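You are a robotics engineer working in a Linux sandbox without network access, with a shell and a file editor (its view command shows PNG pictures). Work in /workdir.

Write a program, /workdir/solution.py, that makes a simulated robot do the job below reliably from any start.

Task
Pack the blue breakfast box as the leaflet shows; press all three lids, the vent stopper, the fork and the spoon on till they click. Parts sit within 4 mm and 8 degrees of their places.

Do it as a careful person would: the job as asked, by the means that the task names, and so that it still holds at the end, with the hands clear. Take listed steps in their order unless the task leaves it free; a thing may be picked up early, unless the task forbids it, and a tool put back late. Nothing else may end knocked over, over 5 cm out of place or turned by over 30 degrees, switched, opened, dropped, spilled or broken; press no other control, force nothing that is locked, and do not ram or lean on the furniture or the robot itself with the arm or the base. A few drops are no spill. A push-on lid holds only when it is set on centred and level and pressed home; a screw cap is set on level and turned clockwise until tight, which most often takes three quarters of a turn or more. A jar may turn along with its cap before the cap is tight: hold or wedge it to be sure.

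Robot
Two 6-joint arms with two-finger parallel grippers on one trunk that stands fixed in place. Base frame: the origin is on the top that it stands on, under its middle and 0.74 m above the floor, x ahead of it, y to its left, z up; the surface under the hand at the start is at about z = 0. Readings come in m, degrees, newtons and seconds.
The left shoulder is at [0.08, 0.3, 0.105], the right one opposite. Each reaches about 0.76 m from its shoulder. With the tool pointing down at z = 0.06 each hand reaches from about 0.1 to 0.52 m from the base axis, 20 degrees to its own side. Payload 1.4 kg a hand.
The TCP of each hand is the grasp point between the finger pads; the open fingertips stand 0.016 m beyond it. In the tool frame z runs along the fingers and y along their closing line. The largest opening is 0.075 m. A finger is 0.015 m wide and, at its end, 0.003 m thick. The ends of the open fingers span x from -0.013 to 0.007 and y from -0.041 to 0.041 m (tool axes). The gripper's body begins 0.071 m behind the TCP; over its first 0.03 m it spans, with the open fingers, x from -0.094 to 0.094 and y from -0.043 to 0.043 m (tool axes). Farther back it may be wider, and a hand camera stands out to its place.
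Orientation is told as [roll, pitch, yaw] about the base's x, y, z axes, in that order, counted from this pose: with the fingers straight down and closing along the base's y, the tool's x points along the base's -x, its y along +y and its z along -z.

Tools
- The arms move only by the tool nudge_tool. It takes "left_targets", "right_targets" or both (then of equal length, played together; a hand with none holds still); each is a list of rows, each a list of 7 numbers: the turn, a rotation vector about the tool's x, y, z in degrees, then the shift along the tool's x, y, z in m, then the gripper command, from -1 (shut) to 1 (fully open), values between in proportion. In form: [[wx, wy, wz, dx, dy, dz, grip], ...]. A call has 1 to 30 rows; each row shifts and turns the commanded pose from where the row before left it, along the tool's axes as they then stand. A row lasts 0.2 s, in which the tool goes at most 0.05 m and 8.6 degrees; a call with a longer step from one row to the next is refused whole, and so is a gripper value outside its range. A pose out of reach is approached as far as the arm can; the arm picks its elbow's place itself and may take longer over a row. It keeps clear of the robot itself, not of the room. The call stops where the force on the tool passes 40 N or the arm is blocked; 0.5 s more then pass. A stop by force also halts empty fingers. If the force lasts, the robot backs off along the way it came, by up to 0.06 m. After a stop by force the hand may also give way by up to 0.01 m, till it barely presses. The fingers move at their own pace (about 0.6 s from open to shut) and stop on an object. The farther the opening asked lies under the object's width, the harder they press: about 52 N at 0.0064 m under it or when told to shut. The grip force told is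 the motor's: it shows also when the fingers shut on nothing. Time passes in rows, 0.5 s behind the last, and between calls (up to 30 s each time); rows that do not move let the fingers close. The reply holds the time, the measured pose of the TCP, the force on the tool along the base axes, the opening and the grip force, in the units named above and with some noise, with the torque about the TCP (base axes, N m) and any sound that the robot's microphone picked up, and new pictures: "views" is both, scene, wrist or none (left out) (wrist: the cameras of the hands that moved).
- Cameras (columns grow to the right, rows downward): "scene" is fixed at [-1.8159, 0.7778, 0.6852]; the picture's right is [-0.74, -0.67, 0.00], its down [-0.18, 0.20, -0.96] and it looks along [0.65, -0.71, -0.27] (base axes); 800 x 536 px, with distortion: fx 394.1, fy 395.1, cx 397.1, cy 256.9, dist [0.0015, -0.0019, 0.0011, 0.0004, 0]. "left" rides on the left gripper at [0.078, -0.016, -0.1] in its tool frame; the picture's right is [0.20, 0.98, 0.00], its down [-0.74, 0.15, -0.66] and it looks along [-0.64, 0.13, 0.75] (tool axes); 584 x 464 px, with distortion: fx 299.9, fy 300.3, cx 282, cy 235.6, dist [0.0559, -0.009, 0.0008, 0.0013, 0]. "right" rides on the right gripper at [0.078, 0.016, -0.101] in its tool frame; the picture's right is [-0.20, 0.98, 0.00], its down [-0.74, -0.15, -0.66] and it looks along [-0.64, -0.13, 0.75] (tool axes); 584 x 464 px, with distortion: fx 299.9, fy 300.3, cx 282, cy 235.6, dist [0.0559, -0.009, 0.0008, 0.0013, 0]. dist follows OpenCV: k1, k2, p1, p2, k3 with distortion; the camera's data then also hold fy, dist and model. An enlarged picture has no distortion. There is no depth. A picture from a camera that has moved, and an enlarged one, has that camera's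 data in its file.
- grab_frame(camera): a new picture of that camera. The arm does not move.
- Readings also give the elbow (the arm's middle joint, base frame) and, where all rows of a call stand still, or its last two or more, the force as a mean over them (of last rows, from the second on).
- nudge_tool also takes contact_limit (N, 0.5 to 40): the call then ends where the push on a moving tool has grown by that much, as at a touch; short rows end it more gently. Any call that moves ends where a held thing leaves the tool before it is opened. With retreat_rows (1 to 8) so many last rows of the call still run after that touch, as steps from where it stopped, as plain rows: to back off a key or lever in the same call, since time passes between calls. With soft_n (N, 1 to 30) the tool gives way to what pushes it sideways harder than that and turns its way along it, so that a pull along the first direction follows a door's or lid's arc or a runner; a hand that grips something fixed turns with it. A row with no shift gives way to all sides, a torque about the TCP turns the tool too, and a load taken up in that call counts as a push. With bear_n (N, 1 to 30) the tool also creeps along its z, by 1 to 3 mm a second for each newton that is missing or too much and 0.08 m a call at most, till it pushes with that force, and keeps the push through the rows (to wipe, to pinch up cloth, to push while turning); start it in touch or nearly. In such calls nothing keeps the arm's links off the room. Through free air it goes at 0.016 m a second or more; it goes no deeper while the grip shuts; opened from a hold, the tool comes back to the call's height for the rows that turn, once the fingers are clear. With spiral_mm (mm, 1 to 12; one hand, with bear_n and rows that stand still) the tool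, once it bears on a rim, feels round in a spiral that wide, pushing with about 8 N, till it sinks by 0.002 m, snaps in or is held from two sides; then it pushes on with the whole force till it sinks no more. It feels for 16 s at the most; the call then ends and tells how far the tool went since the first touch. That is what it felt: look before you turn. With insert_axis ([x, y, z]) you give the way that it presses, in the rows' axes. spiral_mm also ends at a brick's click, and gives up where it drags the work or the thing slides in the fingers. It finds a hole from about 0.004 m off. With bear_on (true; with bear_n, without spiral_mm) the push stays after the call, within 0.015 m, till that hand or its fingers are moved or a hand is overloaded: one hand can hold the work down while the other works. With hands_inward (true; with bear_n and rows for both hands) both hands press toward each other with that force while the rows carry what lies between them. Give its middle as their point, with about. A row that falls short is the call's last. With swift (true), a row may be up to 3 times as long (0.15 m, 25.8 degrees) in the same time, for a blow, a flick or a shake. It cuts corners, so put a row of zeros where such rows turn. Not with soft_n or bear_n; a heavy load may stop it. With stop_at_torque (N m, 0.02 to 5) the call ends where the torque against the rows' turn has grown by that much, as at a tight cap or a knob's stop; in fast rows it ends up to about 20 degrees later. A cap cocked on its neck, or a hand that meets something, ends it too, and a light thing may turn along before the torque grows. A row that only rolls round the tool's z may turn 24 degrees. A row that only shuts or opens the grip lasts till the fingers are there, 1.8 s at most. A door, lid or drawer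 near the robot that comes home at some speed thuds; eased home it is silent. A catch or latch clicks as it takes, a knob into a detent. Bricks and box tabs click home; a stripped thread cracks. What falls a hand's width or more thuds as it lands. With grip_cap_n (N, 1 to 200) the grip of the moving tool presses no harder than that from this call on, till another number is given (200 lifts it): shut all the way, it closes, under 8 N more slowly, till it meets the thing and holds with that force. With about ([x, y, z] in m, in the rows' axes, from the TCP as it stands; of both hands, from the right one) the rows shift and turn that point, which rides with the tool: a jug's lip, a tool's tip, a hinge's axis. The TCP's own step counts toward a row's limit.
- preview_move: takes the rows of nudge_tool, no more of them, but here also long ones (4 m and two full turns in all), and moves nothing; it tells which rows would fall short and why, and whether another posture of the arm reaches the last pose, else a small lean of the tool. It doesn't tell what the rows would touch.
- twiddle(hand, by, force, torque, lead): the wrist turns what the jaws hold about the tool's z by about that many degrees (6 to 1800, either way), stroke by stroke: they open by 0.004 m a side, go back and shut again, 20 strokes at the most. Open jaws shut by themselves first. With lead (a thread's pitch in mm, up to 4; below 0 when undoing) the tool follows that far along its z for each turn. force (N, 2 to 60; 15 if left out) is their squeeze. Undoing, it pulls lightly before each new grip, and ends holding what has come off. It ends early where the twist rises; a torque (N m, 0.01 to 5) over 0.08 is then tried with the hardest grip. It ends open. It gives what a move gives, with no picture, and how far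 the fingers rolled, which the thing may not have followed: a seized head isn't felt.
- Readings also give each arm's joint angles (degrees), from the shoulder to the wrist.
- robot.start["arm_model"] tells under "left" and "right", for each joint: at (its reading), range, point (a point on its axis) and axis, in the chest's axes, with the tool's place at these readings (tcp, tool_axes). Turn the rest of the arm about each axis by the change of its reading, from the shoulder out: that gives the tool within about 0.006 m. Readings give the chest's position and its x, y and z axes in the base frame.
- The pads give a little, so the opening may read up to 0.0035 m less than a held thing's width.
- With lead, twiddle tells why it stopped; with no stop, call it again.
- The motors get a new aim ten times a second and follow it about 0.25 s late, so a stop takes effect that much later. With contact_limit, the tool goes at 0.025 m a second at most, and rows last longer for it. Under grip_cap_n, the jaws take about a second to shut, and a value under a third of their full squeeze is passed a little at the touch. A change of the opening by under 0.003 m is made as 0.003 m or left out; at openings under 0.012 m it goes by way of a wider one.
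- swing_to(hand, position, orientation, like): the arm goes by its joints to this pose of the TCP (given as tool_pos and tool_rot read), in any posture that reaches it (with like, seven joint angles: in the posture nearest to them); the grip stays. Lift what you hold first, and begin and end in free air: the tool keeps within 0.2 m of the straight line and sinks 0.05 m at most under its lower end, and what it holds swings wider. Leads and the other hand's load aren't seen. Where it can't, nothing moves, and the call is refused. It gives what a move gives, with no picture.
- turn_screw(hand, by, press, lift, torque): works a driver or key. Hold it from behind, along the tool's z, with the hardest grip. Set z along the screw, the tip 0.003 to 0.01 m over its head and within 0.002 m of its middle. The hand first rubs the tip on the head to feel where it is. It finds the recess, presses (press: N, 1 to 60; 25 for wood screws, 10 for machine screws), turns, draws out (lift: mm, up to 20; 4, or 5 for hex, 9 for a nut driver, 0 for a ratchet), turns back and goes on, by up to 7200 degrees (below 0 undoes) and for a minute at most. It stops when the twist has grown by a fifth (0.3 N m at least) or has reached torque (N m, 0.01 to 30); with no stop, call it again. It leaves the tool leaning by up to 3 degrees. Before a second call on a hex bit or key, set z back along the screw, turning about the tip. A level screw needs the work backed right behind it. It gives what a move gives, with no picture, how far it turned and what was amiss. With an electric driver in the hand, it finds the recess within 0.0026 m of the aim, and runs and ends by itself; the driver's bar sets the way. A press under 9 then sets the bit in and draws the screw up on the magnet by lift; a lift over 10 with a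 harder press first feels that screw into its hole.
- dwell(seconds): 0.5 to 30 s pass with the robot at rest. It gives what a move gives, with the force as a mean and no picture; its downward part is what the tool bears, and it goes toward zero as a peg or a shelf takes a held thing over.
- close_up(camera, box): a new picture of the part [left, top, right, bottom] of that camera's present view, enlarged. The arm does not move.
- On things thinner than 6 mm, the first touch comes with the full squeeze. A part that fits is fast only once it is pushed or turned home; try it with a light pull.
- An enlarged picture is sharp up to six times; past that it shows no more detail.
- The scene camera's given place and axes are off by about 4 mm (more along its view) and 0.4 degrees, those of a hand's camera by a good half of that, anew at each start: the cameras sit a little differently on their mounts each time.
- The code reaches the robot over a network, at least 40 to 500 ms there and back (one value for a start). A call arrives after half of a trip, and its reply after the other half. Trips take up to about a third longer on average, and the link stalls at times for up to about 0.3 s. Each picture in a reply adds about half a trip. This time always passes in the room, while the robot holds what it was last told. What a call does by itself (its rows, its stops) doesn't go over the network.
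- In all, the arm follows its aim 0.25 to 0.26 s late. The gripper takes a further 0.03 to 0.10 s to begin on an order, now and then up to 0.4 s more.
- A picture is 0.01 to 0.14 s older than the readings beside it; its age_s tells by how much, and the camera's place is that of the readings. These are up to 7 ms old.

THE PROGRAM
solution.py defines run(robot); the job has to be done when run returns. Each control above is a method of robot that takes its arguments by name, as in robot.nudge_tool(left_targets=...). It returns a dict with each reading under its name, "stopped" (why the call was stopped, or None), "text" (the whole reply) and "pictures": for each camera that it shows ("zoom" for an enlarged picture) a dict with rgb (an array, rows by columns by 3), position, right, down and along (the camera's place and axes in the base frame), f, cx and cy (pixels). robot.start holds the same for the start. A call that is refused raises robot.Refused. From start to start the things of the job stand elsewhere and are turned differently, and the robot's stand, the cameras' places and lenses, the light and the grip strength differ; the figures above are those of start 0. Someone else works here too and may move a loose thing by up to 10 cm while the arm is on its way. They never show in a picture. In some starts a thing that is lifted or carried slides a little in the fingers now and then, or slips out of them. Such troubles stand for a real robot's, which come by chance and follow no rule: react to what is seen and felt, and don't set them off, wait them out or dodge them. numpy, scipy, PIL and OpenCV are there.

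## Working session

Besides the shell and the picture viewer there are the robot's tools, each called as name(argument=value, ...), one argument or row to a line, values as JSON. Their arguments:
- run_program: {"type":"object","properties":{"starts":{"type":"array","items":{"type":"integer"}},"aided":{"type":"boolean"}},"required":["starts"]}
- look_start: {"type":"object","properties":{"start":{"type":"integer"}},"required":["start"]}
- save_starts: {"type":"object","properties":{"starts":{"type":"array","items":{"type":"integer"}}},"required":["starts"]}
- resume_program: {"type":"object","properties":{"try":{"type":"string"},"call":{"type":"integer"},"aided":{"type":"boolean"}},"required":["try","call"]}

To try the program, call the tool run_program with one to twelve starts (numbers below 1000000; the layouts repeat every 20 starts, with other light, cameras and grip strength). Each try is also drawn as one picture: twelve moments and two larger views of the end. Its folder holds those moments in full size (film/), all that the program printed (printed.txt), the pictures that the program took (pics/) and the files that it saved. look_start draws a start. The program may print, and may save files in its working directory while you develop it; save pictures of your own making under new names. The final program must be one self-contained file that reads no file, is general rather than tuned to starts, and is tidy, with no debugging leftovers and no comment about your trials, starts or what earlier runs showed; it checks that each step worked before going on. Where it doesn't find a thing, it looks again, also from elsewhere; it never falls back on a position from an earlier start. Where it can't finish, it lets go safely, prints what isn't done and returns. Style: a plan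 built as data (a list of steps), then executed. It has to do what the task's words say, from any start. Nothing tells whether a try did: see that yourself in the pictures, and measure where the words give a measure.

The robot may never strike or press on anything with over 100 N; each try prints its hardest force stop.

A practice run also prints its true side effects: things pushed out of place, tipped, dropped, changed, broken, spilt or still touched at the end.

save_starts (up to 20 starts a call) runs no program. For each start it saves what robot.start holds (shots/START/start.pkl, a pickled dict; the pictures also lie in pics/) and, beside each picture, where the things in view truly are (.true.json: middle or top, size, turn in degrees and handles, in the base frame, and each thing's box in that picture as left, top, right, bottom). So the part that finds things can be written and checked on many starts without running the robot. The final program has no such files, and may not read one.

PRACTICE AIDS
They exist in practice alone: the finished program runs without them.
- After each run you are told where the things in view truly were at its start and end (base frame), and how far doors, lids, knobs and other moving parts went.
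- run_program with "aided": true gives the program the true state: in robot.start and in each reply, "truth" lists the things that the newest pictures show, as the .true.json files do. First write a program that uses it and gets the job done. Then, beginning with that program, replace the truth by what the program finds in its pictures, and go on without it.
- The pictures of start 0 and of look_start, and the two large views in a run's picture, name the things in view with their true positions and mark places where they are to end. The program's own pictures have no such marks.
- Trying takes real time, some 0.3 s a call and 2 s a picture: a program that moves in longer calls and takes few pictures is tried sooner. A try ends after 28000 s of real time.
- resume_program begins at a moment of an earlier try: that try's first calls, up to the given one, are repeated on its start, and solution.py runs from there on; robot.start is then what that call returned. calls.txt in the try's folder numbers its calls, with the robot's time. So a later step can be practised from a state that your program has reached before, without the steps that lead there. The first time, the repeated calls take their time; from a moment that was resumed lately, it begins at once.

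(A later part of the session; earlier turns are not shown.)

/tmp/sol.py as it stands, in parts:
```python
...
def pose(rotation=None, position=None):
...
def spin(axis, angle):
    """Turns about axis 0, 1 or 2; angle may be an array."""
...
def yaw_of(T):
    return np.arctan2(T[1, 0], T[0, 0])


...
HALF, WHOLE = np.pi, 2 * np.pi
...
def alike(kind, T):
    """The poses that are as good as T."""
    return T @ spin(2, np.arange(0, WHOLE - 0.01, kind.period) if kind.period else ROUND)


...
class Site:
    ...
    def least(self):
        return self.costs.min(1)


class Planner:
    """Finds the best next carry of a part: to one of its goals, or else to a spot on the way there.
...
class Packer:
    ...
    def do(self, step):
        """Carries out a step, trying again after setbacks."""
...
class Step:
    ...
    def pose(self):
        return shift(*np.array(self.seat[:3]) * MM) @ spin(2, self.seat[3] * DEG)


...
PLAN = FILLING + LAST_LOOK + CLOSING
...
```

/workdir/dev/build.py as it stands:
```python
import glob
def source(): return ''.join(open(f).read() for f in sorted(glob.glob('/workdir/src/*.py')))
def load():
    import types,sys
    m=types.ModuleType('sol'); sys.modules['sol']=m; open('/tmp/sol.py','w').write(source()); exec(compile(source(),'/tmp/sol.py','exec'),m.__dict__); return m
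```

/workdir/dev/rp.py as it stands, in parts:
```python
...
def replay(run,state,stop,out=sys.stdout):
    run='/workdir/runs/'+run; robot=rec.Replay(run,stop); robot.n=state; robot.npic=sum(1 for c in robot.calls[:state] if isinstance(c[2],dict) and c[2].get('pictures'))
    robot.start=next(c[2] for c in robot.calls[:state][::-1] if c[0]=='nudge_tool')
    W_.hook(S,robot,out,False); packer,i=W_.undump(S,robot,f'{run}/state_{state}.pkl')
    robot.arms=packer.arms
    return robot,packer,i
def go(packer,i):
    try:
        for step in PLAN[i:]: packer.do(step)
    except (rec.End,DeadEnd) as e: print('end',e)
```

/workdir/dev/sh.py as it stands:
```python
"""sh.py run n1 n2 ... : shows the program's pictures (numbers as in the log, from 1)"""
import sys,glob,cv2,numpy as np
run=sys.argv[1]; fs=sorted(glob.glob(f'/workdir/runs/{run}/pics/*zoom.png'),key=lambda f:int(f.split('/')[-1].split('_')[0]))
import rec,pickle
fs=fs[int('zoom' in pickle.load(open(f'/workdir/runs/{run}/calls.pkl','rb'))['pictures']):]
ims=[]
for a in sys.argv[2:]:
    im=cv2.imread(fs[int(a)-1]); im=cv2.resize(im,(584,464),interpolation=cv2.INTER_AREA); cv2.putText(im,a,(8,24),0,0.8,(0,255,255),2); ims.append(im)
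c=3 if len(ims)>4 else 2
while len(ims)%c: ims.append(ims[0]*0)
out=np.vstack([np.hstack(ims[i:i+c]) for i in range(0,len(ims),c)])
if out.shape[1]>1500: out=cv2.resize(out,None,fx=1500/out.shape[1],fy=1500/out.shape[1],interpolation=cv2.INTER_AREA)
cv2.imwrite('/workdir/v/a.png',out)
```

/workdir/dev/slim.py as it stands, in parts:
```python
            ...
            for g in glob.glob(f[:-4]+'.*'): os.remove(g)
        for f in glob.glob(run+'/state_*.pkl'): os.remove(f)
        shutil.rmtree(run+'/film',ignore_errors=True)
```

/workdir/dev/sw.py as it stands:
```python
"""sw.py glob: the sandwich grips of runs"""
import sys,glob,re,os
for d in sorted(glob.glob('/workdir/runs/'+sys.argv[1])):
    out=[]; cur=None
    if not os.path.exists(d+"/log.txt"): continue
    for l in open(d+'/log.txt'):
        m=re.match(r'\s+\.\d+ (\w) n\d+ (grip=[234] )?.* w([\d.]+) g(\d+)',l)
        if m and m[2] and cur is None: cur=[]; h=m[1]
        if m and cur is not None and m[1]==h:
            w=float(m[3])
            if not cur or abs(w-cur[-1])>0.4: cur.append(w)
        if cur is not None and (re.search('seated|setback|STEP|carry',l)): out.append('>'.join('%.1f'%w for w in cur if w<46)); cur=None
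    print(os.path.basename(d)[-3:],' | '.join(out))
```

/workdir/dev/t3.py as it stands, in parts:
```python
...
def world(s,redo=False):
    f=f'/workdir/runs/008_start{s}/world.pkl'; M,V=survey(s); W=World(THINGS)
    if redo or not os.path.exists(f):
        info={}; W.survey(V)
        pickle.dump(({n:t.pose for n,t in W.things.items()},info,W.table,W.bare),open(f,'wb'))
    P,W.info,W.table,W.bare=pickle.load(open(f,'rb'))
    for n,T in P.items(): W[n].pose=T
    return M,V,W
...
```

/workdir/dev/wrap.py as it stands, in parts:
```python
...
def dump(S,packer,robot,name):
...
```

run_program(
  starts=[144,164,134,154,147,132,146,141,143,135,138,129],
  aided=true,
)

```text
start 144: the program ran to its end; ended at 1005 s after 616 calls; force stops 0; side effects: none; picture: runs/075_start144/film.png
truly, at the start (base frame, m): blue breakfast box middle [0.322, 0.031, 0.028], turned -73.0 degrees; long divider middle [0.404, 0.228, 0.033], turned -90.0 degrees; green dip pot middle [0.233, 0.189, 0.028], turned -86.0 degrees; toasted sandwich middle [0.451, 0.381, 0.026], turned -62.0 degrees; toasted sandwich middle [0.306, 0.483, 0.026], turned -41.0 degrees; green pot lid middle [0.314, 0.31, 0.015], turned -90.0 degrees; box lid middle [0.404, -0.225, 0.026], turned -90.0 degrees; orange vent stopper middle [0.446, -0.073, 0.009], turned -44.0 degrees; grey packing board middle [0.344, 0.335, 0.013], turned -90.0 degrees; black packing board middle [0.344, -0.255, 0.009], turned -90.0 degrees; napkin middle [0.326, -0.52, 0.024], its own corners [[0.333, -0.535, 0.001], [0.389, -0.601, 0.005], [0.402, -0.529, 0.031], [0.207, -0.433, 0.003]], 23% lying open; leaflet middle [0.617, 0.02, 0.133], turned -91.0 degrees
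truly, at the end (base frame, m): blue breakfast box middle [0.322, 0.03, 0.028], turned -72.0 degrees; long divider middle [0.328, 0.01, 0.027], turned -72.0 degrees; toasted sandwich middle [0.336, 0.074, 0.02], turned 108.0 degrees; toasted sandwich middle [0.284, 0.058, 0.02], turned -72.0 degrees; green pot lid middle [0.367, -0.015, 0.037], turned 47.0 degrees; box lid middle [0.322, 0.03, 0.064], turned -72.0 degrees; orange vent stopper middle [0.344, -0.04, 0.063], turned 176.0 degrees; orange fork middle [0.281, 0.018, 0.068], turned -72.0 degrees; orange spoon middle [0.362, 0.044, 0.068], turned -72.0 degrees; napkin middle [0.326, -0.52, 0.024], its own corners [[0.333, -0.535, 0.001], [0.389, -0.601, 0.005], [0.402, -0.529, 0.031], [0.207, -0.433, 0.003]], 23% lying open; grey packing board middle [0.344, 0.335, 0.013], turned -90.0 degrees; black packing board middle [0.344, -0.255, 0.009], turned -90.0 degrees

start 164: the program ran to its end; ended at 1056 s after 611 calls; force stops 0; side effects: none; picture: runs/075_start164/film.png
truly, at the start (base frame, m): blue breakfast box middle [0.322, 0.031, 0.028], turned -73.0 degrees; long divider middle [0.404, 0.228, 0.033], turned -90.0 degrees; green dip pot middle [0.233, 0.189, 0.028], turned -86.0 degrees; red dip pot middle [0.234, 0.395, 0.028], turned -90.0 degrees; toasted sandwich middle [0.451, 0.381, 0.026], turned -62.0 degrees; toasted sandwich middle [0.306, 0.483, 0.025], turned -41.0 degrees; green pot lid middle [0.314, 0.31, 0.015], turned -90.0 degrees; red pot lid middle [0.019, 0.147, 0.005], turned 150.0 degrees; box lid middle [0.404, -0.225, 0.026], turned -90.0 degrees; orange vent stopper middle [0.446, -0.073, 0.009], turned -44.0 degrees; orange fork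 middle [0.234, -0.209, 0.023], turned -90.0 degrees; orange spoon middle [0.294, -0.208, 0.023], turned -90.0 degrees; grey packing board middle [0.344, 0.335, 0.013], turned -90.0 degrees; black packing board middle [0.344, -0.255, 0.009], turned -90.0 degrees; napkin middle [0.326, -0.52, 0.024], its own corners [[0.333, -0.535, 0.001], [0.389, -0.601, 0.005], [0.402, -0.529, 0.031], [0.207, -0.433, 0.003]], 23% lying open; leaflet middle [0.617, 0.02, 0.133], turned -91.0 degrees
truly, at the end (base frame, m): blue breakfast box middle [0.322, 0.031, 0.028], turned -73.0 degrees; long divider middle [0.328, 0.01, 0.027], turned -73.0 degrees; toasted sandwich middle [0.338, 0.073, 0.02], turned 108.0 degrees; toasted sandwich middle [0.287, 0.058, 0.02], turned -72.0 degrees; green pot lid middle [0.369, -0.016, 0.037], turned 167.0 degrees; box lid middle [0.322, 0.031, 0.064], turned -73.0 degrees; orange vent stopper middle [0.344, -0.04, 0.063], turned 168.0 degrees; orange fork middle [0.281, 0.019, 0.068], turned -72.0 degrees; orange spoon middle [0.363, 0.044, 0.068], turned -73.0 degrees; napkin middle [0.326, -0.52, 0.024], its own corners [[0.333, -0.535, 0.001], [0.389, -0.601, 0.005], [0.402, -0.529, 0.031], [0.207, -0.433, 0.003]], 23% lying open; grey packing board middle [0.344, 0.335, 0.013], turned -90.0 degrees; black packing board middle [0.344, -0.255, 0.009], turned -90.0 degrees

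start 134: the program ran to its end; ended at 1257 s after 582 calls; force stops 0; side effects: none; picture: runs/075_start134/film.png
truly, at the start (base frame, m): blue breakfast box middle [0.245, -0.002, 0.028], turned -102.0 degrees; long divider middle [0.354, 0.178, 0.033], turned -90.0 degrees; short divider middle [0.209, 0.18, 0.033], turned 0.0 degrees; green dip pot middle [0.16, 0.422, 0.028], turned 93.0 degrees; red dip pot middle [0.184, 0.345, 0.028], turned -90.0 degrees; toasted sandwich middle [0.45, 0.311, 0.024], turned 117.0 degrees; toasted sandwich middle [0.376, 0.444, 0.024], turned -37.0 degrees; green pot lid middle [0.264, 0.26, 0.015], turned -90.0 degrees; red pot lid middle [0.078, 0.155, 0.005], turned 89.0 degrees; box lid middle [0.403, -0.346, 0.026], turned 12.0 degrees; orange vent stopper middle [0.131, -0.173, 0.019], turned 64.0 degrees; orange fork middle [0.171, -0.258, 0.023], turned -88.0 degrees; orange spoon middle [0.231, -0.256, 0.023], turned -88.0 degrees; grey packing board middle [0.294, 0.285, 0.013], turned -90.0 degrees; black packing board middle [0.282, -0.301, 0.009], turned -88.0 degrees; napkin middle [0.276, -0.57, 0.024], its own corners [[0.283, -0.585, 0.001], [0.339, -0.651, 0.005], [0.352, -0.579, 0.031], [0.157, -0.483, 0.003]], 23% lying open
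truly, at the end (base frame, m): blue breakfast box middle [0.247, -0.006, 0.028], turned -102.0 degrees; long divider middle [0.242, -0.027, 0.027], turned -102.0 degrees; toasted sandwich middle [0.228, 0.035, 0.02], turned 79.0 degrees; toasted sandwich middle [0.281, 0.025, 0.02], turned -102.0 degrees; box lid middle [0.247, -0.006, 0.064], turned -101.0 degrees; orange vent stopper middle [0.232, -0.079, 0.063], turned 125.0 degrees; orange fork middle [0.205, 0.003, 0.068], turned -101.0 degrees; orange spoon middle [0.289, -0.014, 0.068], turned -101.0 degrees; napkin middle [0.276, -0.57, 0.024], its own corners [[0.283, -0.585, 0.001], [0.339, -0.651, 0.005], [0.352, -0.579, 0.031], [0.157, -0.483, 0.003]], 23% lying open; black packing board middle [0.282, -0.301, 0.009], turned -88.0 degrees; grey packing board middle [0.294, 0.285, 0.013], turned -90.0 degrees

start 154: the program ran to its end; ended at 1073 s after 643 calls; force stops 0; side effects: none; picture: runs/075_start154/film.png
truly, at the start (base frame, m): blue breakfast box middle [0.245, -0.002, 0.028], turned -102.0 degrees; long divider middle [0.354, 0.178, 0.033], turned -90.0 degrees; short divider middle [0.209, 0.18, 0.033], turned 0.0 degrees; green dip pot middle [0.16, 0.422, 0.028], turned 93.0 degrees; red dip pot middle [0.184, 0.345, 0.028], turned -90.0 degrees; toasted sandwich middle [0.45, 0.311, 0.024], turned 117.0 degrees; toasted sandwich middle [0.376, 0.444, 0.024], turned -37.0 degrees; green pot lid middle [0.264, 0.26, 0.015], turned -90.0 degrees; red pot lid middle [0.078, 0.155, 0.005], turned 89.0 degrees; box lid middle [0.403, -0.346, 0.026], turned 12.0 degrees; orange vent stopper middle [0.131, -0.173, 0.019], turned 64.0 degrees; orange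 fork middle [0.171, -0.258, 0.023], turned -88.0 degrees; orange spoon middle [0.231, -0.256, 0.023], turned -88.0 degrees; grey packing board middle [0.294, 0.285, 0.013], turned -90.0 degrees; black packing board middle [0.282, -0.301, 0.009], turned -88.0 degrees; napkin middle [0.276, -0.57, 0.024], its own corners [[0.283, -0.585, 0.001], [0.339, -0.651, 0.005], [0.352, -0.579, 0.031], [0.157, -0.483, 0.003]], 23% lying open
truly, at the end (base frame, m): blue breakfast box middle [0.244, -0.004, 0.028], turned -103.0 degrees; long divider middle [0.239, -0.025, 0.027], turned -103.0 degrees; toasted sandwich middle [0.226, 0.038, 0.02], turned 78.0 degrees; toasted sandwich middle [0.28, 0.026, 0.02], turned -102.0 degrees; box lid middle [0.244, -0.004, 0.064], turned -103.0 degrees; orange vent stopper middle [0.228, -0.077, 0.063], turned 155.0 degrees; orange fork middle [0.202, 0.005, 0.068], turned -102.0 degrees; orange spoon middle [0.286, -0.013, 0.068], turned -102.0 degrees; napkin middle [0.276, -0.57, 0.024], its own corners [[0.283, -0.585, 0.001], [0.339, -0.651, 0.005], [0.352, -0.579, 0.031], [0.157, -0.483, 0.003]], 23% lying open; black packing board middle [0.282, -0.301, 0.009], turned -88.0 degrees; grey packing board middle [0.294, 0.285, 0.013], turned -90.0 degrees

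start 147: the program ran to its end; ended at 1067 s after 545 calls; force stops 0; side effects: none; picture: runs/075_start147/film.png
truly, at the start (base frame, m): blue breakfast box middle [0.305, 0.029, 0.028], turned -91.0 degrees; long divider middle [0.404, 0.228, 0.033], turned -90.0 degrees; short divider middle [0.259, 0.23, 0.033], turned 0.0 degrees; green dip pot middle [0.436, 0.117, 0.018], turned 69.0 degrees; red dip pot middle [0.234, 0.395, 0.028], turned -90.0 degrees; toasted sandwich middle [0.404, 0.295, 0.026], turned -135.0 degrees; toasted sandwich middle [0.344, 0.469, 0.026], turned -10.0 degrees; green pot lid middle [0.314, 0.31, 0.015], turned -90.0 degrees; red pot lid middle [0.039, 0.113, 0.005], turned -37.0 degrees; box lid middle [0.404, -0.225, 0.026], turned -90.0 degrees; orange vent stopper middle [0.165, -0.153, 0.009], turned 146.0 degrees; orange fork middle [0.234, -0.209, 0.023], turned -90.0 degrees; orange spoon middle [0.294, -0.208, 0.023], turned -90.0 degrees; grey packing board middle [0.344, 0.335, 0.013], turned -90.0 degrees; black packing board middle [0.344, -0.255, 0.009], turned -90.0 degrees; napkin middle [0.326, -0.52, 0.024], its own corners [[0.333, -0.535, 0.001], [0.389, -0.601, 0.005], [0.402, -0.529, 0.031], [0.207, -0.433, 0.003]], 23% lying open
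truly, at the end (base frame, m): blue breakfast box middle [0.306, 0.029, 0.028], turned -92.0 degrees; long divider middle [0.305, 0.007, 0.027], turned -92.0 degrees; green dip pot middle [0.335, -0.03, 0.022], turned 84.0 degrees; toasted sandwich middle [0.334, 0.066, 0.02], turned 89.0 degrees; toasted sandwich middle [0.28, 0.066, 0.02], turned -91.0 degrees; green pot lid middle [0.335, -0.03, 0.037], turned -17.0 degrees; box lid middle [0.306, 0.029, 0.064], turned -91.0 degrees; orange vent stopper middle [0.304, -0.045, 0.063], turned 85.0 degrees; orange fork middle [0.263, 0.03, 0.068], turned -91.0 degrees; orange spoon middle [0.349, 0.028, 0.068], turned -91.0 degrees; napkin middle [0.326, -0.52, 0.024], its own corners [[0.333, -0.535, 0.001], [0.389, -0.601, 0.005], [0.402, -0.529, 0.031], [0.207, -0.433, 0.003]], 23% lying open; grey packing board middle [0.344, 0.335, 0.013], turned -90.0 degrees; black packing board middle [0.344, -0.255, 0.009], turned -90.0 degrees

start 132: the program ran to its end; ended at 892 s after 528 calls; force stops 0; side effects: none; picture: runs/075_start132/film.png
truly, at the start (base frame, m): blue breakfast box middle [0.346, 0.05, 0.028], turned -88.0 degrees; long divider middle [0.404, 0.228, 0.033], turned -90.0 degrees; short divider middle [0.259, 0.23, 0.033], turned 0.0 degrees; green dip pot middle [0.217, 0.309, 0.028], turned -3.0 degrees; red dip pot middle [0.234, 0.395, 0.028], turned -90.0 degrees; toasted sandwich middle [0.349, 0.49, 0.025], turned 141.0 degrees; toasted sandwich middle [0.483, 0.318, 0.026], turned 20.0 degrees; green pot lid middle [0.314, 0.31, 0.015], turned -90.0 degrees; red pot lid middle [0.015, 0.131, 0.005], turned 134.0 degrees; box lid middle [0.391,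 -0.204, 0.026], turned -90.0 degrees; orange vent stopper middle [0.331, -0.343, 0.019], turned -141.0 degrees; orange fork middle [0.22, -0.189, 0.023], turned -90.0 degrees; orange spoon middle [0.28, -0.188, 0.023], turned -90.0 degrees; grey packing board middle [0.344, 0.335, 0.013], turned -90.0 degrees; black packing board middle [0.331, -0.235, 0.009], turned -90.0 degrees; napkin middle [0.326, -0.52, 0.024], its own corners [[0.333, -0.535, 0.001], [0.389, -0.601, 0.005], [0.402, -0.529, 0.031], [0.207, -0.433, 0.003]], 23% lying open
truly, at the end (base frame, m): blue breakfast box middle [0.346, 0.05, 0.028], turned -89.0 degrees; long divider middle [0.346, 0.029, 0.027], turned -89.0 degrees; toasted sandwich middle [0.318, 0.088, 0.02], turned -88.0 degrees; toasted sandwich middle [0.373, 0.088, 0.02], turned -88.0 degrees; green pot lid middle [0.378, -0.005, 0.037], turned -11.0 degrees; box lid middle [0.346, 0.05, 0.064], turned -89.0 degrees; orange vent stopper middle [0.347, -0.024, 0.063], turned 101.0 degrees; orange fork middle [0.303, 0.05, 0.068], turned -89.0 degrees; orange spoon middle [0.389, 0.052, 0.068], turned -89.0 degrees; napkin middle [0.326, -0.52, 0.024], its own corners [[0.333, -0.535, 0.001], [0.389, -0.601, 0.005], [0.402, -0.529, 0.031], [0.207, -0.433, 0.003]], 23% lying open; grey packing board middle [0.344, 0.335, 0.013], turned -90.0 degrees; black packing board middle [0.331, -0.235, 0.009], turned -90.0 degrees

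start 146: the program ran to its end; ended at 117 s after 43 calls; force stops 0; side effects: none; picture: runs/075_start146/film.png
truly, at the start (base frame, m): blue breakfast box middle [0.286, 0.203, 0.028], turned -90.0 degrees; long divider middle [0.354, 0.378, 0.033], turned -90.0 degrees; short divider middle [0.209, 0.38, 0.033], turned 0.0 degrees; green dip pot middle [0.101, 0.532, 0.018], turned 6.0 degrees; red dip pot middle [0.184, 0.545, 0.028], turned -90.0 degrees; toasted sandwich middle [0.461, 0.559, 0.023], turned 127.0 degrees; toasted sandwich middle [0.358, 0.567, 0.026], turned -105.0 degrees; green pot lid middle [0.264, 0.46, 0.015], turned -90.0 degrees; red pot lid middle [0.397, 0.431, 0.015], turned -2.0 degrees; box lid middle [0.391, -0.117, 0.026], turned 167.0 degrees; orange vent stopper middle [0.096, 0.022, 0.009], turned -165.0 degrees; orange fork middle [0.172, -0.039, 0.023], turned -93.0 degrees; orange spoon middle [0.231, -0.042, 0.023], turned -93.0 degrees; napkin middle [0.276, -0.37, 0.024], its own corners [[0.283, -0.385, 0.001], [0.339, -0.451, 0.005], [0.352, -0.379, 0.031], [0.157, -0.283, 0.003]], 23% lying open; grey packing board middle [0.294, 0.485, 0.013], turned -90.0 degrees; black packing board middle [0.279, -0.091, 0.009], turned -93.0 degrees
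truly, at the end (base frame, m): blue breakfast box middle [0.286, 0.203, 0.028], turned -90.0 degrees; long divider middle [0.354, 0.378, 0.033], turned -90.0 degrees; short divider middle [0.209, 0.38, 0.033], turned 0.0 degrees; green dip pot middle [0.101, 0.532, 0.018], turned 6.0 degrees; red dip pot middle [0.184, 0.545, 0.028], turned -90.0 degrees; toasted sandwich middle [0.461, 0.559, 0.023], turned 127.0 degrees; toasted sandwich middle [0.358, 0.567, 0.026], turned -105.0 degrees; green pot lid middle [0.264, 0.46, 0.015], turned -90.0 degrees; red pot lid middle [0.397, 0.431, 0.015], turned -2.0 degrees; box lid middle [0.391, -0.117, 0.026], turned 167.0 degrees; orange vent stopper middle [0.096, 0.022, 0.009], turned -165.0 degrees; orange fork middle [0.172, -0.039, 0.023], turned -93.0 degrees; orange spoon middle [0.231, -0.042, 0.023], turned -93.0 degrees; grey packing board middle [0.294, 0.485, 0.013], turned -90.0 degrees; napkin middle [0.276, -0.37, 0.024], its own corners [[0.283, -0.385, 0.001], [0.339, -0.451, 0.005], [0.352, -0.379, 0.031], [0.157, -0.283, 0.003]], 23% lying open
Stopped, as no hand can take the long divider to its place. Not done: long divider, short divider, red pot, green pot, red pot lid, green pot lid, first sandwich, second sandwich, box lid, stopper, fork, spoon

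start 141: the program ran to its end; ended at 1077 s after 557 calls; force stops 0; side effects: none; picture: runs/075_start141/film.png
truly, at the start (base frame, m): blue breakfast box middle [0.326, 0.015, 0.028], turned -97.0 degrees; long divider middle [0.404, 0.228, 0.033], turned -90.0 degrees; short divider middle [0.259, 0.23, 0.033], turned 0.0 degrees; green dip pot middle [0.24, 0.146, 0.021], turned -1.0 degrees; toasted sandwich middle [0.519, 0.322, 0.021], turned -109.0 degrees; green pot lid middle [0.314, 0.31, 0.015], turned -90.0 degrees; box lid middle [0.404, -0.225, 0.026], turned -90.0 degrees; orange spoon middle [0.294, -0.208, 0.023], turned -90.0 degrees; grey packing board middle [0.344, 0.335, 0.013], turned -90.0 degrees; black packing board middle [0.344, -0.255, 0.009], turned -90.0 degrees; napkin middle [0.326, -0.52, 0.024], its own corners [[0.333, -0.535, 0.001], [0.389, -0.601, 0.005], [0.402, -0.529, 0.031], [0.207, -0.433, 0.003]], 23% lying open; leaflet middle [0.596, 0.04, 0.133], turned -90.0 degrees
truly, at the end (base frame, m): blue breakfast box middle [0.326, 0.013, 0.028], turned -97.0 degrees; long divider middle [0.322, -0.009, 0.027], turned -97.0 degrees; toasted sandwich middle [0.357, 0.048, 0.02], turned 83.0 degrees; green pot lid middle [0.349, -0.048, 0.037], turned -82.0 degrees; box lid middle [0.326, 0.013, 0.064], turned -97.0 degrees; orange vent stopper middle [0.317, -0.06, 0.063], turned 114.0 degrees; orange fork middle [0.283, 0.019, 0.068], turned -97.0 degrees; orange spoon middle [0.368, 0.009, 0.068], turned -97.0 degrees; napkin middle [0.326, -0.52, 0.024], its own corners [[0.333, -0.535, 0.001], [0.389, -0.601, 0.005], [0.402, -0.529, 0.031], [0.207, -0.433, 0.003]], 23% lying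 open; grey packing board middle [0.344, 0.335, 0.013], turned -90.0 degrees; black packing board middle [0.344, -0.255, 0.009], turned -90.0 degrees

start 143: the program ran to its end; ended at 1130 s after 608 calls; force stops 0; side effects: none; picture: runs/075_start143/film.png
truly, at the start (base frame, m): blue breakfast box middle [0.281, -0.025, 0.028], turned -107.0 degrees; long divider middle [0.354, 0.178, 0.033], turned -90.0 degrees; short divider middle [0.209, 0.18, 0.033], turned 0.0 degrees; green dip pot middle [0.382, 0.473, 0.021], turned 175.0 degrees; red dip pot middle [0.184, 0.345, 0.028], turned -90.0 degrees; toasted sandwich middle [0.405, 0.367, 0.026], turned -7.0 degrees; toasted sandwich middle [0.373, 0.291, 0.026], turned -170.0 degrees; red pot lid middle [0.131, 0.182, 0.012], turned 78.0 degrees; box lid middle [0.342, -0.275, 0.026], turned -88.0 degrees; orange fork middle [0.172, -0.264, 0.023], turned -88.0 degrees; orange spoon middle [0.232, -0.262, 0.023], turned -88.0 degrees; grey packing board middle [0.294, 0.285, 0.013], turned -90.0 degrees; black packing board middle [0.283, -0.307, 0.009], turned -88.0 degrees; leaflet middle [0.566, -0.034, 0.133], turned -91.0 degrees; beech toast board middle [0.266, 0.27, -0.137], turned -90.0 degrees; napkin middle [0.276, -0.57, 0.024], its own corners [[0.283, -0.585, 0.001], [0.339, -0.651, 0.005], [0.352, -0.579, 0.031], [0.157, -0.483, 0.003]], 23% lying open
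truly, at the end (base frame, m): blue breakfast box middle [0.28, -0.025, 0.028], turned -107.0 degrees; long divider middle [0.273, -0.046, 0.027], turned -107.0 degrees; green dip pot middle [0.292, -0.09, 0.022], turned -146.0 degrees; toasted sandwich middle [0.265, 0.019, 0.02], turned -107.0 degrees; toasted sandwich middle [0.317, 0.003, 0.02], turned -106.0 degrees; box lid middle [0.28, -0.025, 0.064], turned -107.0 degrees; orange vent stopper middle [0.258, -0.096, 0.063], turned 141.0 degrees; orange fork middle [0.239, -0.013, 0.068], turned -107.0 degrees; orange spoon middle [0.321, -0.037, 0.068], turned -107.0 degrees; napkin middle [0.276, -0.57, 0.024], its own corners [[0.283, -0.585, 0.001], [0.339, -0.651, 0.005], [0.352, -0.579, 0.031], [0.157, -0.483, 0.003]], 23% lying open; black packing board middle [0.283, -0.307, 0.009], turned -88.0 degrees; grey packing board middle [0.294, 0.285, 0.013], turned -90.0 degrees; tomato slice middle [0.223, -0.407, -0.148], turned -40.0 degrees; tomato slice middle [0.223, -0.325, -0.148], turned -90.0 degrees; white salad board middle [0.266, -0.31, -0.158], turned -90.0 degrees

start 135: the program ran to its end; ended at 1401 s after 697 calls; force stops 0; side effects: none; picture: runs/075_start135/film.png
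truly, at the start (base frame, m): blue breakfast box middle [0.327, 0.06, 0.028], turned -98.0 degrees; long divider middle [0.404, 0.228, 0.033], turned -90.0 degrees; green dip pot middle [0.453, 0.504, 0.023], turned 83.0 degrees; red dip pot middle [0.234, 0.395, 0.028], turned -90.0 degrees; toasted sandwich middle [0.474, 0.351, 0.026], turned -153.0 degrees; toasted sandwich middle [0.166, 0.138, 0.016], turned -100.0 degrees; green pot lid middle [0.314, 0.31, 0.015], turned -90.0 degrees; red pot lid middle [0.191, 0.28, 0.014], turned 141.0 degrees; box lid middle [0.404, -0.225, 0.026], turned -90.0 degrees; orange fork middle [0.234, -0.209, 0.023], turned -90.0 degrees; orange spoon middle [0.294, -0.208, 0.023], turned -90.0 degrees; grey packing board middle [0.344, 0.335, 0.013], turned -90.0 degrees; black packing board middle [0.344, -0.255, 0.009], turned -90.0 degrees; napkin middle [0.326, -0.52, 0.024], its own corners [[0.333, -0.535, 0.001], [0.389, -0.601, 0.005], [0.402, -0.529, 0.031], [0.207, -0.433, 0.003]], 23% lying open; leaflet middle [0.609, 0.019, 0.133], turned -91.0 degrees
truly, at the end (base frame, m): blue breakfast box middle [0.327, 0.058, 0.028], turned -96.0 degrees; long divider middle [0.325, 0.036, 0.027], turned -96.0 degrees; green dip pot middle [0.352, -0.004, 0.022], turned -3.0 degrees; toasted sandwich middle [0.305, 0.098, 0.02], turned 84.0 degrees; green pot lid middle [0.352, -0.004, 0.037], turned -23.0 degrees; box lid middle [0.327, 0.058, 0.064], turned -96.0 degrees; orange vent stopper middle [0.319, -0.016, 0.063], turned 151.0 degrees; orange fork middle [0.285, 0.063, 0.068], turned -97.0 degrees; orange spoon middle [0.37, 0.054, 0.068], turned -96.0 degrees; napkin middle [0.326, -0.52, 0.024], its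 own corners [[0.333, -0.535, 0.001], [0.389, -0.601, 0.005], [0.402, -0.529, 0.031], [0.207, -0.433, 0.003]], 23% lying open; grey packing board middle [0.344, 0.335, 0.013], turned -90.0 degrees; black packing board middle [0.344, -0.255, 0.009], turned -90.0 degrees

start 138: the program ran to its end; ended at 1139 s after 588 calls; force stops 0; side effects: none; picture: runs/075_start138/film.png
truly, at the start (base frame, m): blue breakfast box middle [0.337, -0.066, 0.028], turned -114.0 degrees; long divider middle [0.404, 0.128, 0.033], turned -90.0 degrees; short divider middle [0.259, 0.13, 0.033], turned 0.0 degrees; green dip pot middle [0.136, 0.159, 0.018], turned 177.0 degrees; red dip pot middle [0.234, 0.295, 0.028], turned -90.0 degrees; toasted sandwich middle [0.468, 0.38, 0.026], turned 16.0 degrees; toasted sandwich middle [0.419, 0.218, 0.026], turned 0.0 degrees; red pot lid middle [0.255, 0.363, 0.015], turned -40.0 degrees; box lid middle [0.404, -0.325, 0.026], turned -90.0 degrees; orange fork middle [0.234, -0.309, 0.023], turned -90.0 degrees; orange spoon middle [0.294, -0.308, 0.023], turned -90.0 degrees; black packing board middle [0.344, -0.355, 0.009], turned -90.0 degrees; grey packing board middle [0.344, 0.235, 0.013], turned -90.0 degrees; leaflet middle [0.603, -0.075, 0.133], turned -92.0 degrees; napkin middle [0.326, -0.62, 0.024], its own corners [[0.333, -0.635, 0.001], [0.389, -0.701, 0.005], [0.402, -0.629, 0.031], [0.207, -0.533, 0.003]], 23% lying open; black parts board middle [0.384, 0.25, -0.271], turned -90.0 degrees
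truly, at the end (base frame, m): blue breakfast box middle [0.336, -0.069, 0.028], turned -114.0 degrees; long divider middle [0.327, -0.09, 0.027], turned -114.0 degrees; toasted sandwich middle [0.325, -0.026, 0.02], turned -114.0 degrees; toasted sandwich middle [0.374, -0.047, 0.02], turned -114.0 degrees; box lid middle [0.336, -0.069, 0.064], turned -114.0 degrees; orange vent stopper middle [0.305, -0.137, 0.063], turned -85.0 degrees; orange fork middle [0.297, -0.051, 0.068], turned -114.0 degrees; orange spoon middle [0.376, -0.087, 0.068], turned -115.0 degrees; napkin middle [0.326, -0.62, 0.024], its own corners [[0.333, -0.635, 0.001], [0.389, -0.701, 0.005], [0.402, -0.629, 0.031], [0.207, -0.533, 0.003]], 23% lying open; black packing board middle [0.344, -0.355, 0.009], turned -90.0 degrees; grey packing board middle [0.344, 0.235, 0.013], turned -90.0 degrees

start 129: the program ran to its end; ended at 1319 s after 610 calls; force stops 0; side effects: none; picture: runs/075_start129/film.png
truly, at the start (base frame, m): blue breakfast box middle [0.334, -0.075, 0.028], turned -84.0 degrees; long divider middle [0.404, 0.128, 0.033], turned -90.0 degrees; short divider middle [0.259, 0.13, 0.033], turned 0.0 degrees; green dip pot middle [0.31, 0.072, 0.024], turned 130.0 degrees; red dip pot middle [0.234, 0.295, 0.028], turned -90.0 degrees; toasted sandwich middle [0.139, 0.161, 0.016], turned 44.0 degrees; toasted sandwich middle [0.342, 0.306, 0.026], turned -93.0 degrees; green pot lid middle [0.314, 0.21, 0.015], turned -90.0 degrees; red pot lid middle [0.416, 0.279, 0.015], turned -73.0 degrees; box lid middle [0.404, -0.325, 0.026], turned -90.0 degrees; orange fork middle [0.234, -0.309, 0.023], turned -90.0 degrees; orange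 spoon middle [0.294, -0.308, 0.023], turned -90.0 degrees; grey packing board middle [0.344, 0.235, 0.013], turned -90.0 degrees; black packing board middle [0.344, -0.355, 0.009], turned -90.0 degrees; leaflet middle [0.612, -0.042, 0.133], turned -88.0 degrees; napkin middle [0.326, -0.62, 0.024], its own corners [[0.333, -0.635, 0.001], [0.389, -0.701, 0.005], [0.402, -0.629, 0.031], [0.207, -0.533, 0.003]], 23% lying open
truly, at the end (base frame, m): blue breakfast box middle [0.337, -0.075, 0.028], turned -84.0 degrees; long divider middle [0.339, -0.096, 0.027], turned -84.0 degrees; toasted sandwich middle [0.305, -0.041, 0.02], turned -84.0 degrees; red pot lid middle [0.311, -0.136, 0.037], turned 174.0 degrees; box lid middle [0.337, -0.075, 0.064], turned -84.0 degrees; orange vent stopper middle [0.345, -0.148, 0.063], turned 106.0 degrees; orange fork middle [0.294, -0.079, 0.068], turned -84.0 degrees; orange spoon middle [0.38, -0.069, 0.068], turned -84.0 degrees; napkin middle [0.326, -0.62, 0.024], its own corners [[0.333, -0.635, 0.001], [0.389, -0.701, 0.005], [0.402, -0.629, 0.031], [0.207, -0.533, 0.003]], 23% lying open; black packing board middle [0.344, -0.355, 0.009], turned -90.0 degrees; grey packing board middle [0.344, 0.235, 0.013], turned -90.0 degrees
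```

```bash
cd /workdir; ./lg 075_start146 0 99 170 | grep '^#'; ./sm runs/075_* | cut -c1-420; ./py sw.py '075_*'
```

```text
#34/16 search leaflet [572.2 193 1.1] 1.39 m0.73 s4059
#34/16 search box [301.5 203.3 -0.6] 0.02 m1.00 s1043
#34/16 search one board [292.3 -90.4 -0.9] 0.109 m0.96 s4710
#34/16 search other board [312.4 482.5 -2.3] 0.774 m0.73 s3033
#34/16 search box lid [403.5 -117.5 9.7] 0.0228 m0.86 s4394
#34/16 search fork [185 -38.1 18.3] 0.00573 m0.93 s1344
#34/16 search spoon [244.8 -41 18.2] 0.00074 m0.93 s1448
#34/16 search long divider [371.4 377.7 9.7] 0.00618 m0.84 s675
#34/16 search short divider [227 379.1 9.7] 0.00453 m0.85 s504
#34/16 search first sandwich [377.5 564 5.9] 1.32 m0.93 s718
#34/16 search second sandwich [477.4 555 2.5] 10.9 m0.91 s563
#34/16 search green pot [121 531.6 -0 ] 0.00117 m0.89 s259
#34/16 search green pot lid [282.4 458.3 9.5] 0.00213 m0.90 s1089
#34/16 search stopper [109.9 23.9 -0.1] 0.00129 m0.77 s513
#34/16 search red pot [203.7 544.2 7 ] 0.252 m0.98 s408
#34/16 search red pot lid [414.7 427.9 9.7] 0.00286 m0.94 s809
#34/16 STEP long divider
#42/19 orient long divider 0.0128 m0.64 s1037
#42/19 carry long divider None
== 075_start129 
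#109 red pot (left, 3.1, relay, 0, 0);#169 the green pot is not in the hand;#175 found [307 49.5 3.2] 38.5;#181 green pot (left, 13.7, relay, 15, 0);#203 green pot (right, 11.1, relay, 45, 45);#268 red pot lid (left, 3.7, relay, 0, 0);#327 green pot lid (left, 4, relay, 0, 0);
   ld:0.3 sd:1.4 rp:2.0 gp:1.2>1.2 rpl:2.0>1.3 gpl:0.8>0.8 fs:1.6>2.7 ss:0.9 s:0.4 f:0.9 s:1.6
== 075_start132 
#506 pressed False [0.1 -1.1 0.2 -0.1 -1.2 1.8];
   ld:0.8 sd:0.5 rp:1.8 gp:1.0 rpl:1.2>0.7 gpl:1.0>2.5 fs:1.4>1.2 ss:0.7 s:0.7 f:0.8 s:1.2
== 075_start134 
#282 first sandwich (left, 5.9, relay, 28, 30);#373 box lid (right, 6.3, relay, 10, 10);
   ld:0.7 sd:1.0 rp:0.8>0.8 gp:0.4 rpl:1.1>1.1 gpl:1.6>1.6 fs:0.7>0.7 ss:0.2 s:0.7 f:0.1 s:0.9
== 075_start135 
#109 the red pot is not where it was;#113 found [305.2 404.5 10 ] 0.000285;#188 red pot lid (left, 7.9, relay, 10, 30);#434 stopper (right, 16.6, relay, 10, 10);#454 stopper (right, 11.3, relay, 40, 50);#462 the fingers did not get round the stopper;#462 stopper (right, 13.9, relay, 4, 0);#483 stopper (right, 14.3, relay, 2, 0);#505 stopper (right, 11.9, relay, 40, 50);#513 the fingers did not get round the stopper;#
   ld:0.9 sd:1.9 rp:0.7>0.7>0.7 gp:1.1 rpl:2.2>0.9 gpl:2.1>1.2>0.7 fs:2.7>0.5>0.5 ss:0.6 s:0.7 f:0.6 s:0.5
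== 075_start138 
#254 green pot lid (left, 3.7, relay, 0, 0);#261 the green pot lid is not where it was;#265 found [340.3 283.2 10 ] 0.000581;#271 green pot lid (left, 3.7, relay, 0, 0);#456 stopper (right, 13.3, relay, 0, 0);
   ld:1.2 sd:1.7 rp:1.2 gp:1.0 rpl:2.8>2.6>1.6>1.6 gpl:0.7>0.7 fs:2.0>2.0 ss:1.9>1.9>1.9 s:0.4 f:1.4 s:0.9
== 075_start141 
#144 green pot (left, 13.4, relay, 15, 0);#166 green pot (left, 11, relay, 45, 45);#345 second sandwich (left, 8.8, relay, 7, 13);
   ld:0.3 sd:0.1 rp:0.6 gp:1.1>1.1>1.1 rpl:0.4>0.6 gpl:1.1>0.7>0.7 fs:0.9>0.9 ss:0.6 s:0.5 f:0.8 s:1.4
== 075_start143 
#153 green pot (left, 12.8, relay, 0, 0);#174 green pot (left, 10.8, relay, 45, 45);#242 red pot lid (left, 4.6, relay, 10, 20);#393 the hand is empty;#397 found [389.4 270.7 10 ] 0.000459;
   ld:1.2 sd:2.0 rp:1.0 gp:0.4 rpl:1.0>1.0 gpl:0.7>0.7 fs:0.3>0.3 ss:1.1 s:0.4>0.4 f:0.6>0.6 s:0.6>0.6
== 075_start144 
#288 red pot lid (right, 10.6, relay, 10, 10);
   ld:0.5 sd:1.0 rp:1.0 gp:1.0 rpl:1.9>1.9 gpl:1.9>1.9 fs:0.8>0.8 ss:1.3 s:0.6 f:1.3 s:1.2
== 075_start146 Stopped, as no hand can take the long divider to its place. Not done: long divider, short divider, red pot, green pot, red pot lid, green pot lid, first sandwich, second sandwich, box lid, stopper, fork, spoon

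   
== 075_start147 
#337 the box lid is not where it was;#341 found [440.9 -247.9 10 ] 0.00107;#351 the box lid is not where it was;#355 found [441.4 -280.5 10 ] 0.0039;
   ld:1.3 sd:1.8 rp:1.6>1.6 gp:0.7 rpl:1.6>0.5 gpl:0.5>0.5 fs:1.7>1.6 ss:0.6 s:0.6 f:0.5 s:0.5
== 075_start154 
#85 found [224.7 177.9 10 ] 0.000739;#227 the fingers did not get round the red pot lid;#236 red pot lid (left, 4.8, relay, 10, 10);#335 first sandwich (left, 5.6, relay, 27, 30);#424 box lid (right, 6.3, relay, 10, 10);#529 pressed False [1.1 0 -0.6 1.1 1.2 0.3];
   ld:0.9 sd:1.2 rp:0.4>0.4 gp:1.3 rpl:0.6>0.4 gpl:1.9>1.9 fs:0.9>0.9 ss:1.3 s:0.6 f:0.7 s:0.7
== 075_start164 
#286 red pot lid (right, 10.7, relay, 10, 10);
   ld:0.5 sd:0.2 rp:0.8 gp:1.0 rpl:0.8>0.8 gpl:0.6>1.0 fs:0.8>2.0 ss:1.7 s:0.4 f:0.4 s:0.4
129 39.0>45.6 | 38.7>45.9
132 39.7>39.3 | 38.3
134 38.1 | 41.3>39.0 | 41.0>45.4
135 38.9>45.5 | 39.3 | 38.0
138 41.7>38.9>37.7>45.8 | 43.0>39.8
141 40.5 | 38.4 | 39.0>45.9
143 38.9>45.6 | 41.2>40.6>0.0 | 40.3
144 37.2 | 38.7
146 
147 41.2>37.3 | 41.4>41.8>39.8
154 38.6 | 38.3 | 40.6>38.9>45.8
164 40.4 | 39.2>38.8>45.6
```

```bash
cd /workdir; cat dev/rp.py; ./lg 075_start146 34 99 170 | grep -v '^#34'; ./py sh.py 075_start146 17 18 19
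```

```text
"""Replays a run from one of its saved states."""
from base import *
import wrap as W_
def replay(run,state,stop,out=sys.stdout):
    run='/workdir/runs/'+run; robot=rec.Replay(run,stop); robot.n=state; robot.npic=sum(1 for c in robot.calls[:state] if isinstance(c[2],dict) and c[2].get('pictures'))
    robot.start=next(c[2] for c in robot.calls[:state][::-1] if c[0]=='nudge_tool')
    W_.hook(S,robot,out,False); packer,i=W_.undump(S,robot,f'{run}/state_{state}.pkl')
    robot.arms=packer.arms
    return robot,packer,i
def go(packer,i):
    try:
        for step in PLAN[i:]: packer.do(step)
    except (rec.End,DeadEnd) as e: print('end',e)
 .35 r n20 [167.8 -532.1 218.8] F [1 -2 2] w75 g0 
 .37 l n19 [285.1 363.2 132.9] F [-2 -1 -3] w75 g0 
 .39 l n15 [361.1 353.1 118.4] F [2 -0 1] w75 g0 
 .41 l n18 [283.6 426.7 112.2] F [-0 0 1] w75 g0 
#42/19 orient long divider 0.0128 m0.64 s1037
#42/19 carry long divider None
 .43 l n20 [168.1 531.9 217.4] F [2 3 2] w75 g0 
```

View /workdir/v/a.png

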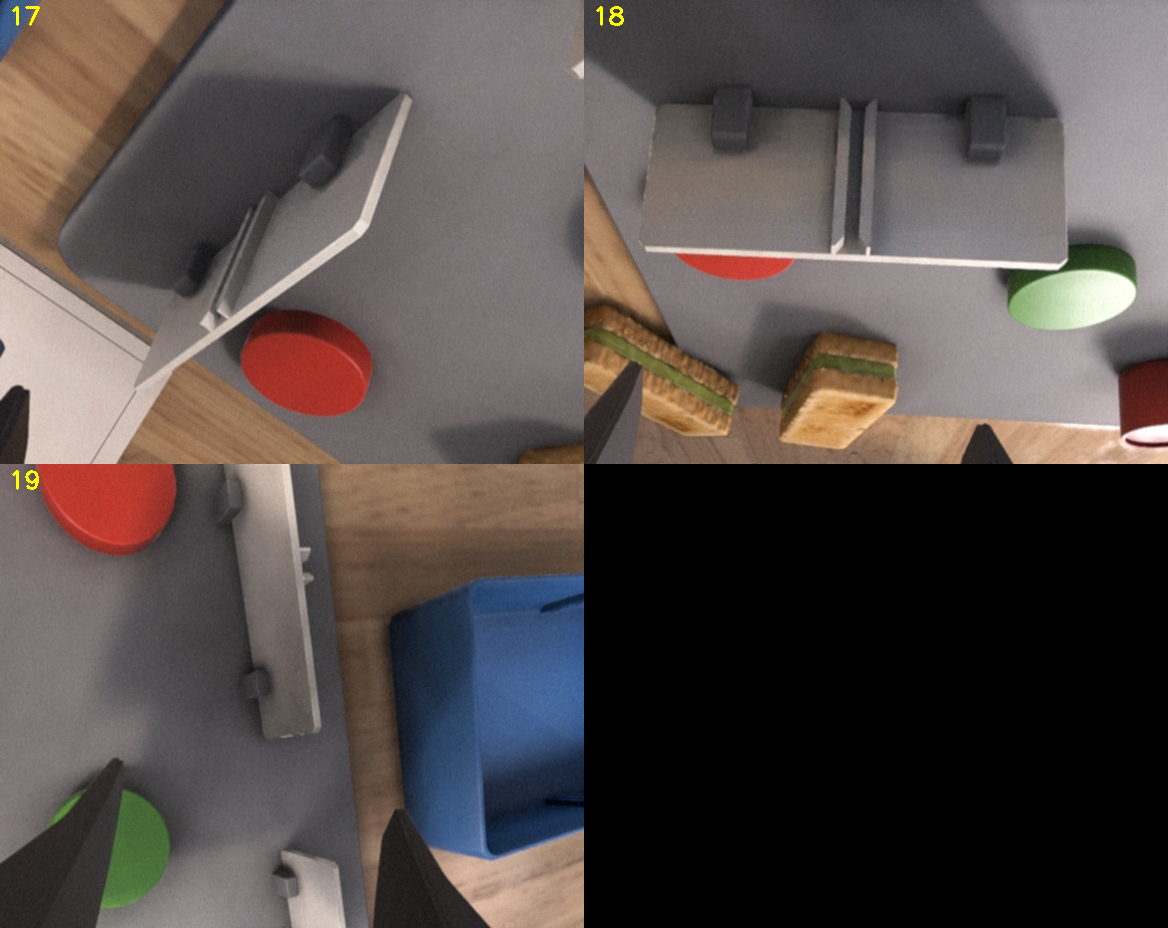

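```bash
cd /workdir; ./py - <<'EOF'
from rp import *
robot,packer,i=replay('075_start146',34,43)
W=packer.world; t=W['long divider']
print('before',t.pose[:3,3]*1000,yaw_of(t.pose)/DEG,'box',yaw_of(W['box'].pose)/DEG)
go(packer,i)
print('after',t.pose[:3,3]*1000,yaw_of(t.pose)/DEG)
step=PLAN[0]; goals=alike(t.kind,W['box'].pose@step.pose)
P=Planner(W,packer.arms,t,goals,0.067)
print(P.start.least.round(1)); print(P.goal.least.round(1))
EOF
```

```text
before [371.4 377.7   9.7] -90.20256457577757 box -90.25295865093494
#34/16 STEP long divider
   .35 r n20  [ 167.8 -532.1  218.8] F [ 1. -2.  2.] w75.0 g0  
   .37 l n19  [285.1 363.2 132.9] F [-2. -1. -3.] w75.0 g0  
   .39 l n15  [361.1 353.1 118.4] F [ 2. -0.  1.] w75.0 g0  
   .41 l n18  [283.6 426.7 112.2] F [-0.  0.  1.] w75.0 g0  
#42/19 orient long divider 0.0128 m0.64 s1037
#42/19 carry long divider None
end no hand can take the long divider to its place
after [371.6 377.6  10. ] 89.47447470841428
[[inf inf inf inf inf inf inf inf inf inf inf inf inf 0.6 1.  inf 1.6 inf 2.6 inf 5.5 inf inf inf inf inf inf inf inf inf inf inf inf inf inf inf inf inf inf inf 1.6 inf 1.9 inf 2.7 inf 3.8 inf 5.4
  inf 6.1 inf]
 [inf inf inf inf inf inf inf inf inf inf inf inf inf inf inf inf inf inf inf inf inf inf inf inf inf inf inf inf inf inf inf inf inf inf inf inf inf inf inf inf inf inf inf inf inf inf inf inf inf
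  inf inf inf]]
[[0.  0.4 inf 1.  inf 2.  inf inf inf inf inf inf inf inf inf inf inf inf inf inf inf inf inf inf inf inf 0.3 0.5 inf 1.1 inf 2.1 inf inf inf inf inf inf inf inf inf inf inf inf inf inf inf inf inf
  inf inf inf]
 [inf inf inf inf inf inf inf inf inf inf inf inf inf inf inf inf inf inf inf inf inf inf inf inf inf inf inf inf inf inf inf inf inf inf inf inf inf inf inf inf inf inf inf inf inf inf inf inf inf
  inf inf inf]]
```

```bash
cd /workdir; sed -n '/^def survey_of/,$p' dev/base.py; cat > dev/t10.py <<'EOF'
"""caches the close views of the long divider and the survey views near it"""
from rp import *
import io
out={}
for d in sorted(glob.glob('/workdir/runs/0[67][5]_*')):
    run=os.path.basename(d); st=min(int(f.split('_')[-1][:-4]) for f in glob.glob(d+'/state_*.pkl'))
    try:
        robot,packer,i=replay(run,st,st+12,io.StringIO())
    except Exception as e: print(run,e); continue
    got=[]
    def wr(thing,T,views): got.append((T,views)); raise rec.End()
    packer.world.way_round=wr
    try: packer.do(PLAN[0])
    except rec.End: pass
    if got:
        T,V=got[0]
        if np.sin(yaw_of(T))>0: T=T@spin(2,HALF)
        for v in V: v.masks={}; v.model=None
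        out[run]=(T,V)
pickle.dump(out,open('ribs.pkl','wb')); print(len(out))
EOF
./py t10.py 2>&1 | tail -5
```

```text
def survey_of(run):
    run='/workdir/runs/'+run; st,calls=rec.load(run); M={h:Model(st,h) for h in HANDS}; calls=calls[:34]
    V=[View(M[k['camera']],M[k['camera']].chain.solve(read_pose(p[2],k['camera'])),0.075,rec.withrgb(r)['pictures']['zoom']) for p,(n,k,r) in zip(calls,calls[1:]) if n=='close_up'][:16]
    if not os.path.exists(run+'/cal.pkl'):
        calibrate([V[:8],V[8:]]); pickle.dump(([(m.errors,m.wood) for m in M.values()],[v.camera for v in V]),open(run+'/cal.pkl','wb'))
    E,C=pickle.load(open(run+'/cal.pkl','rb'))
    for m,(e,w) in zip(M.values(),E): m.set(e); m.wood=w
    for v,c in zip(V,C): v.place(c); v.calibrated=True
    W=World(THINGS); W.fixtures=[(POLE,M['left'].foot)]+[(FOOT,m.foot@shift(*m.chain.base[:2])) for m in M.values()]
    return W,V
24
```

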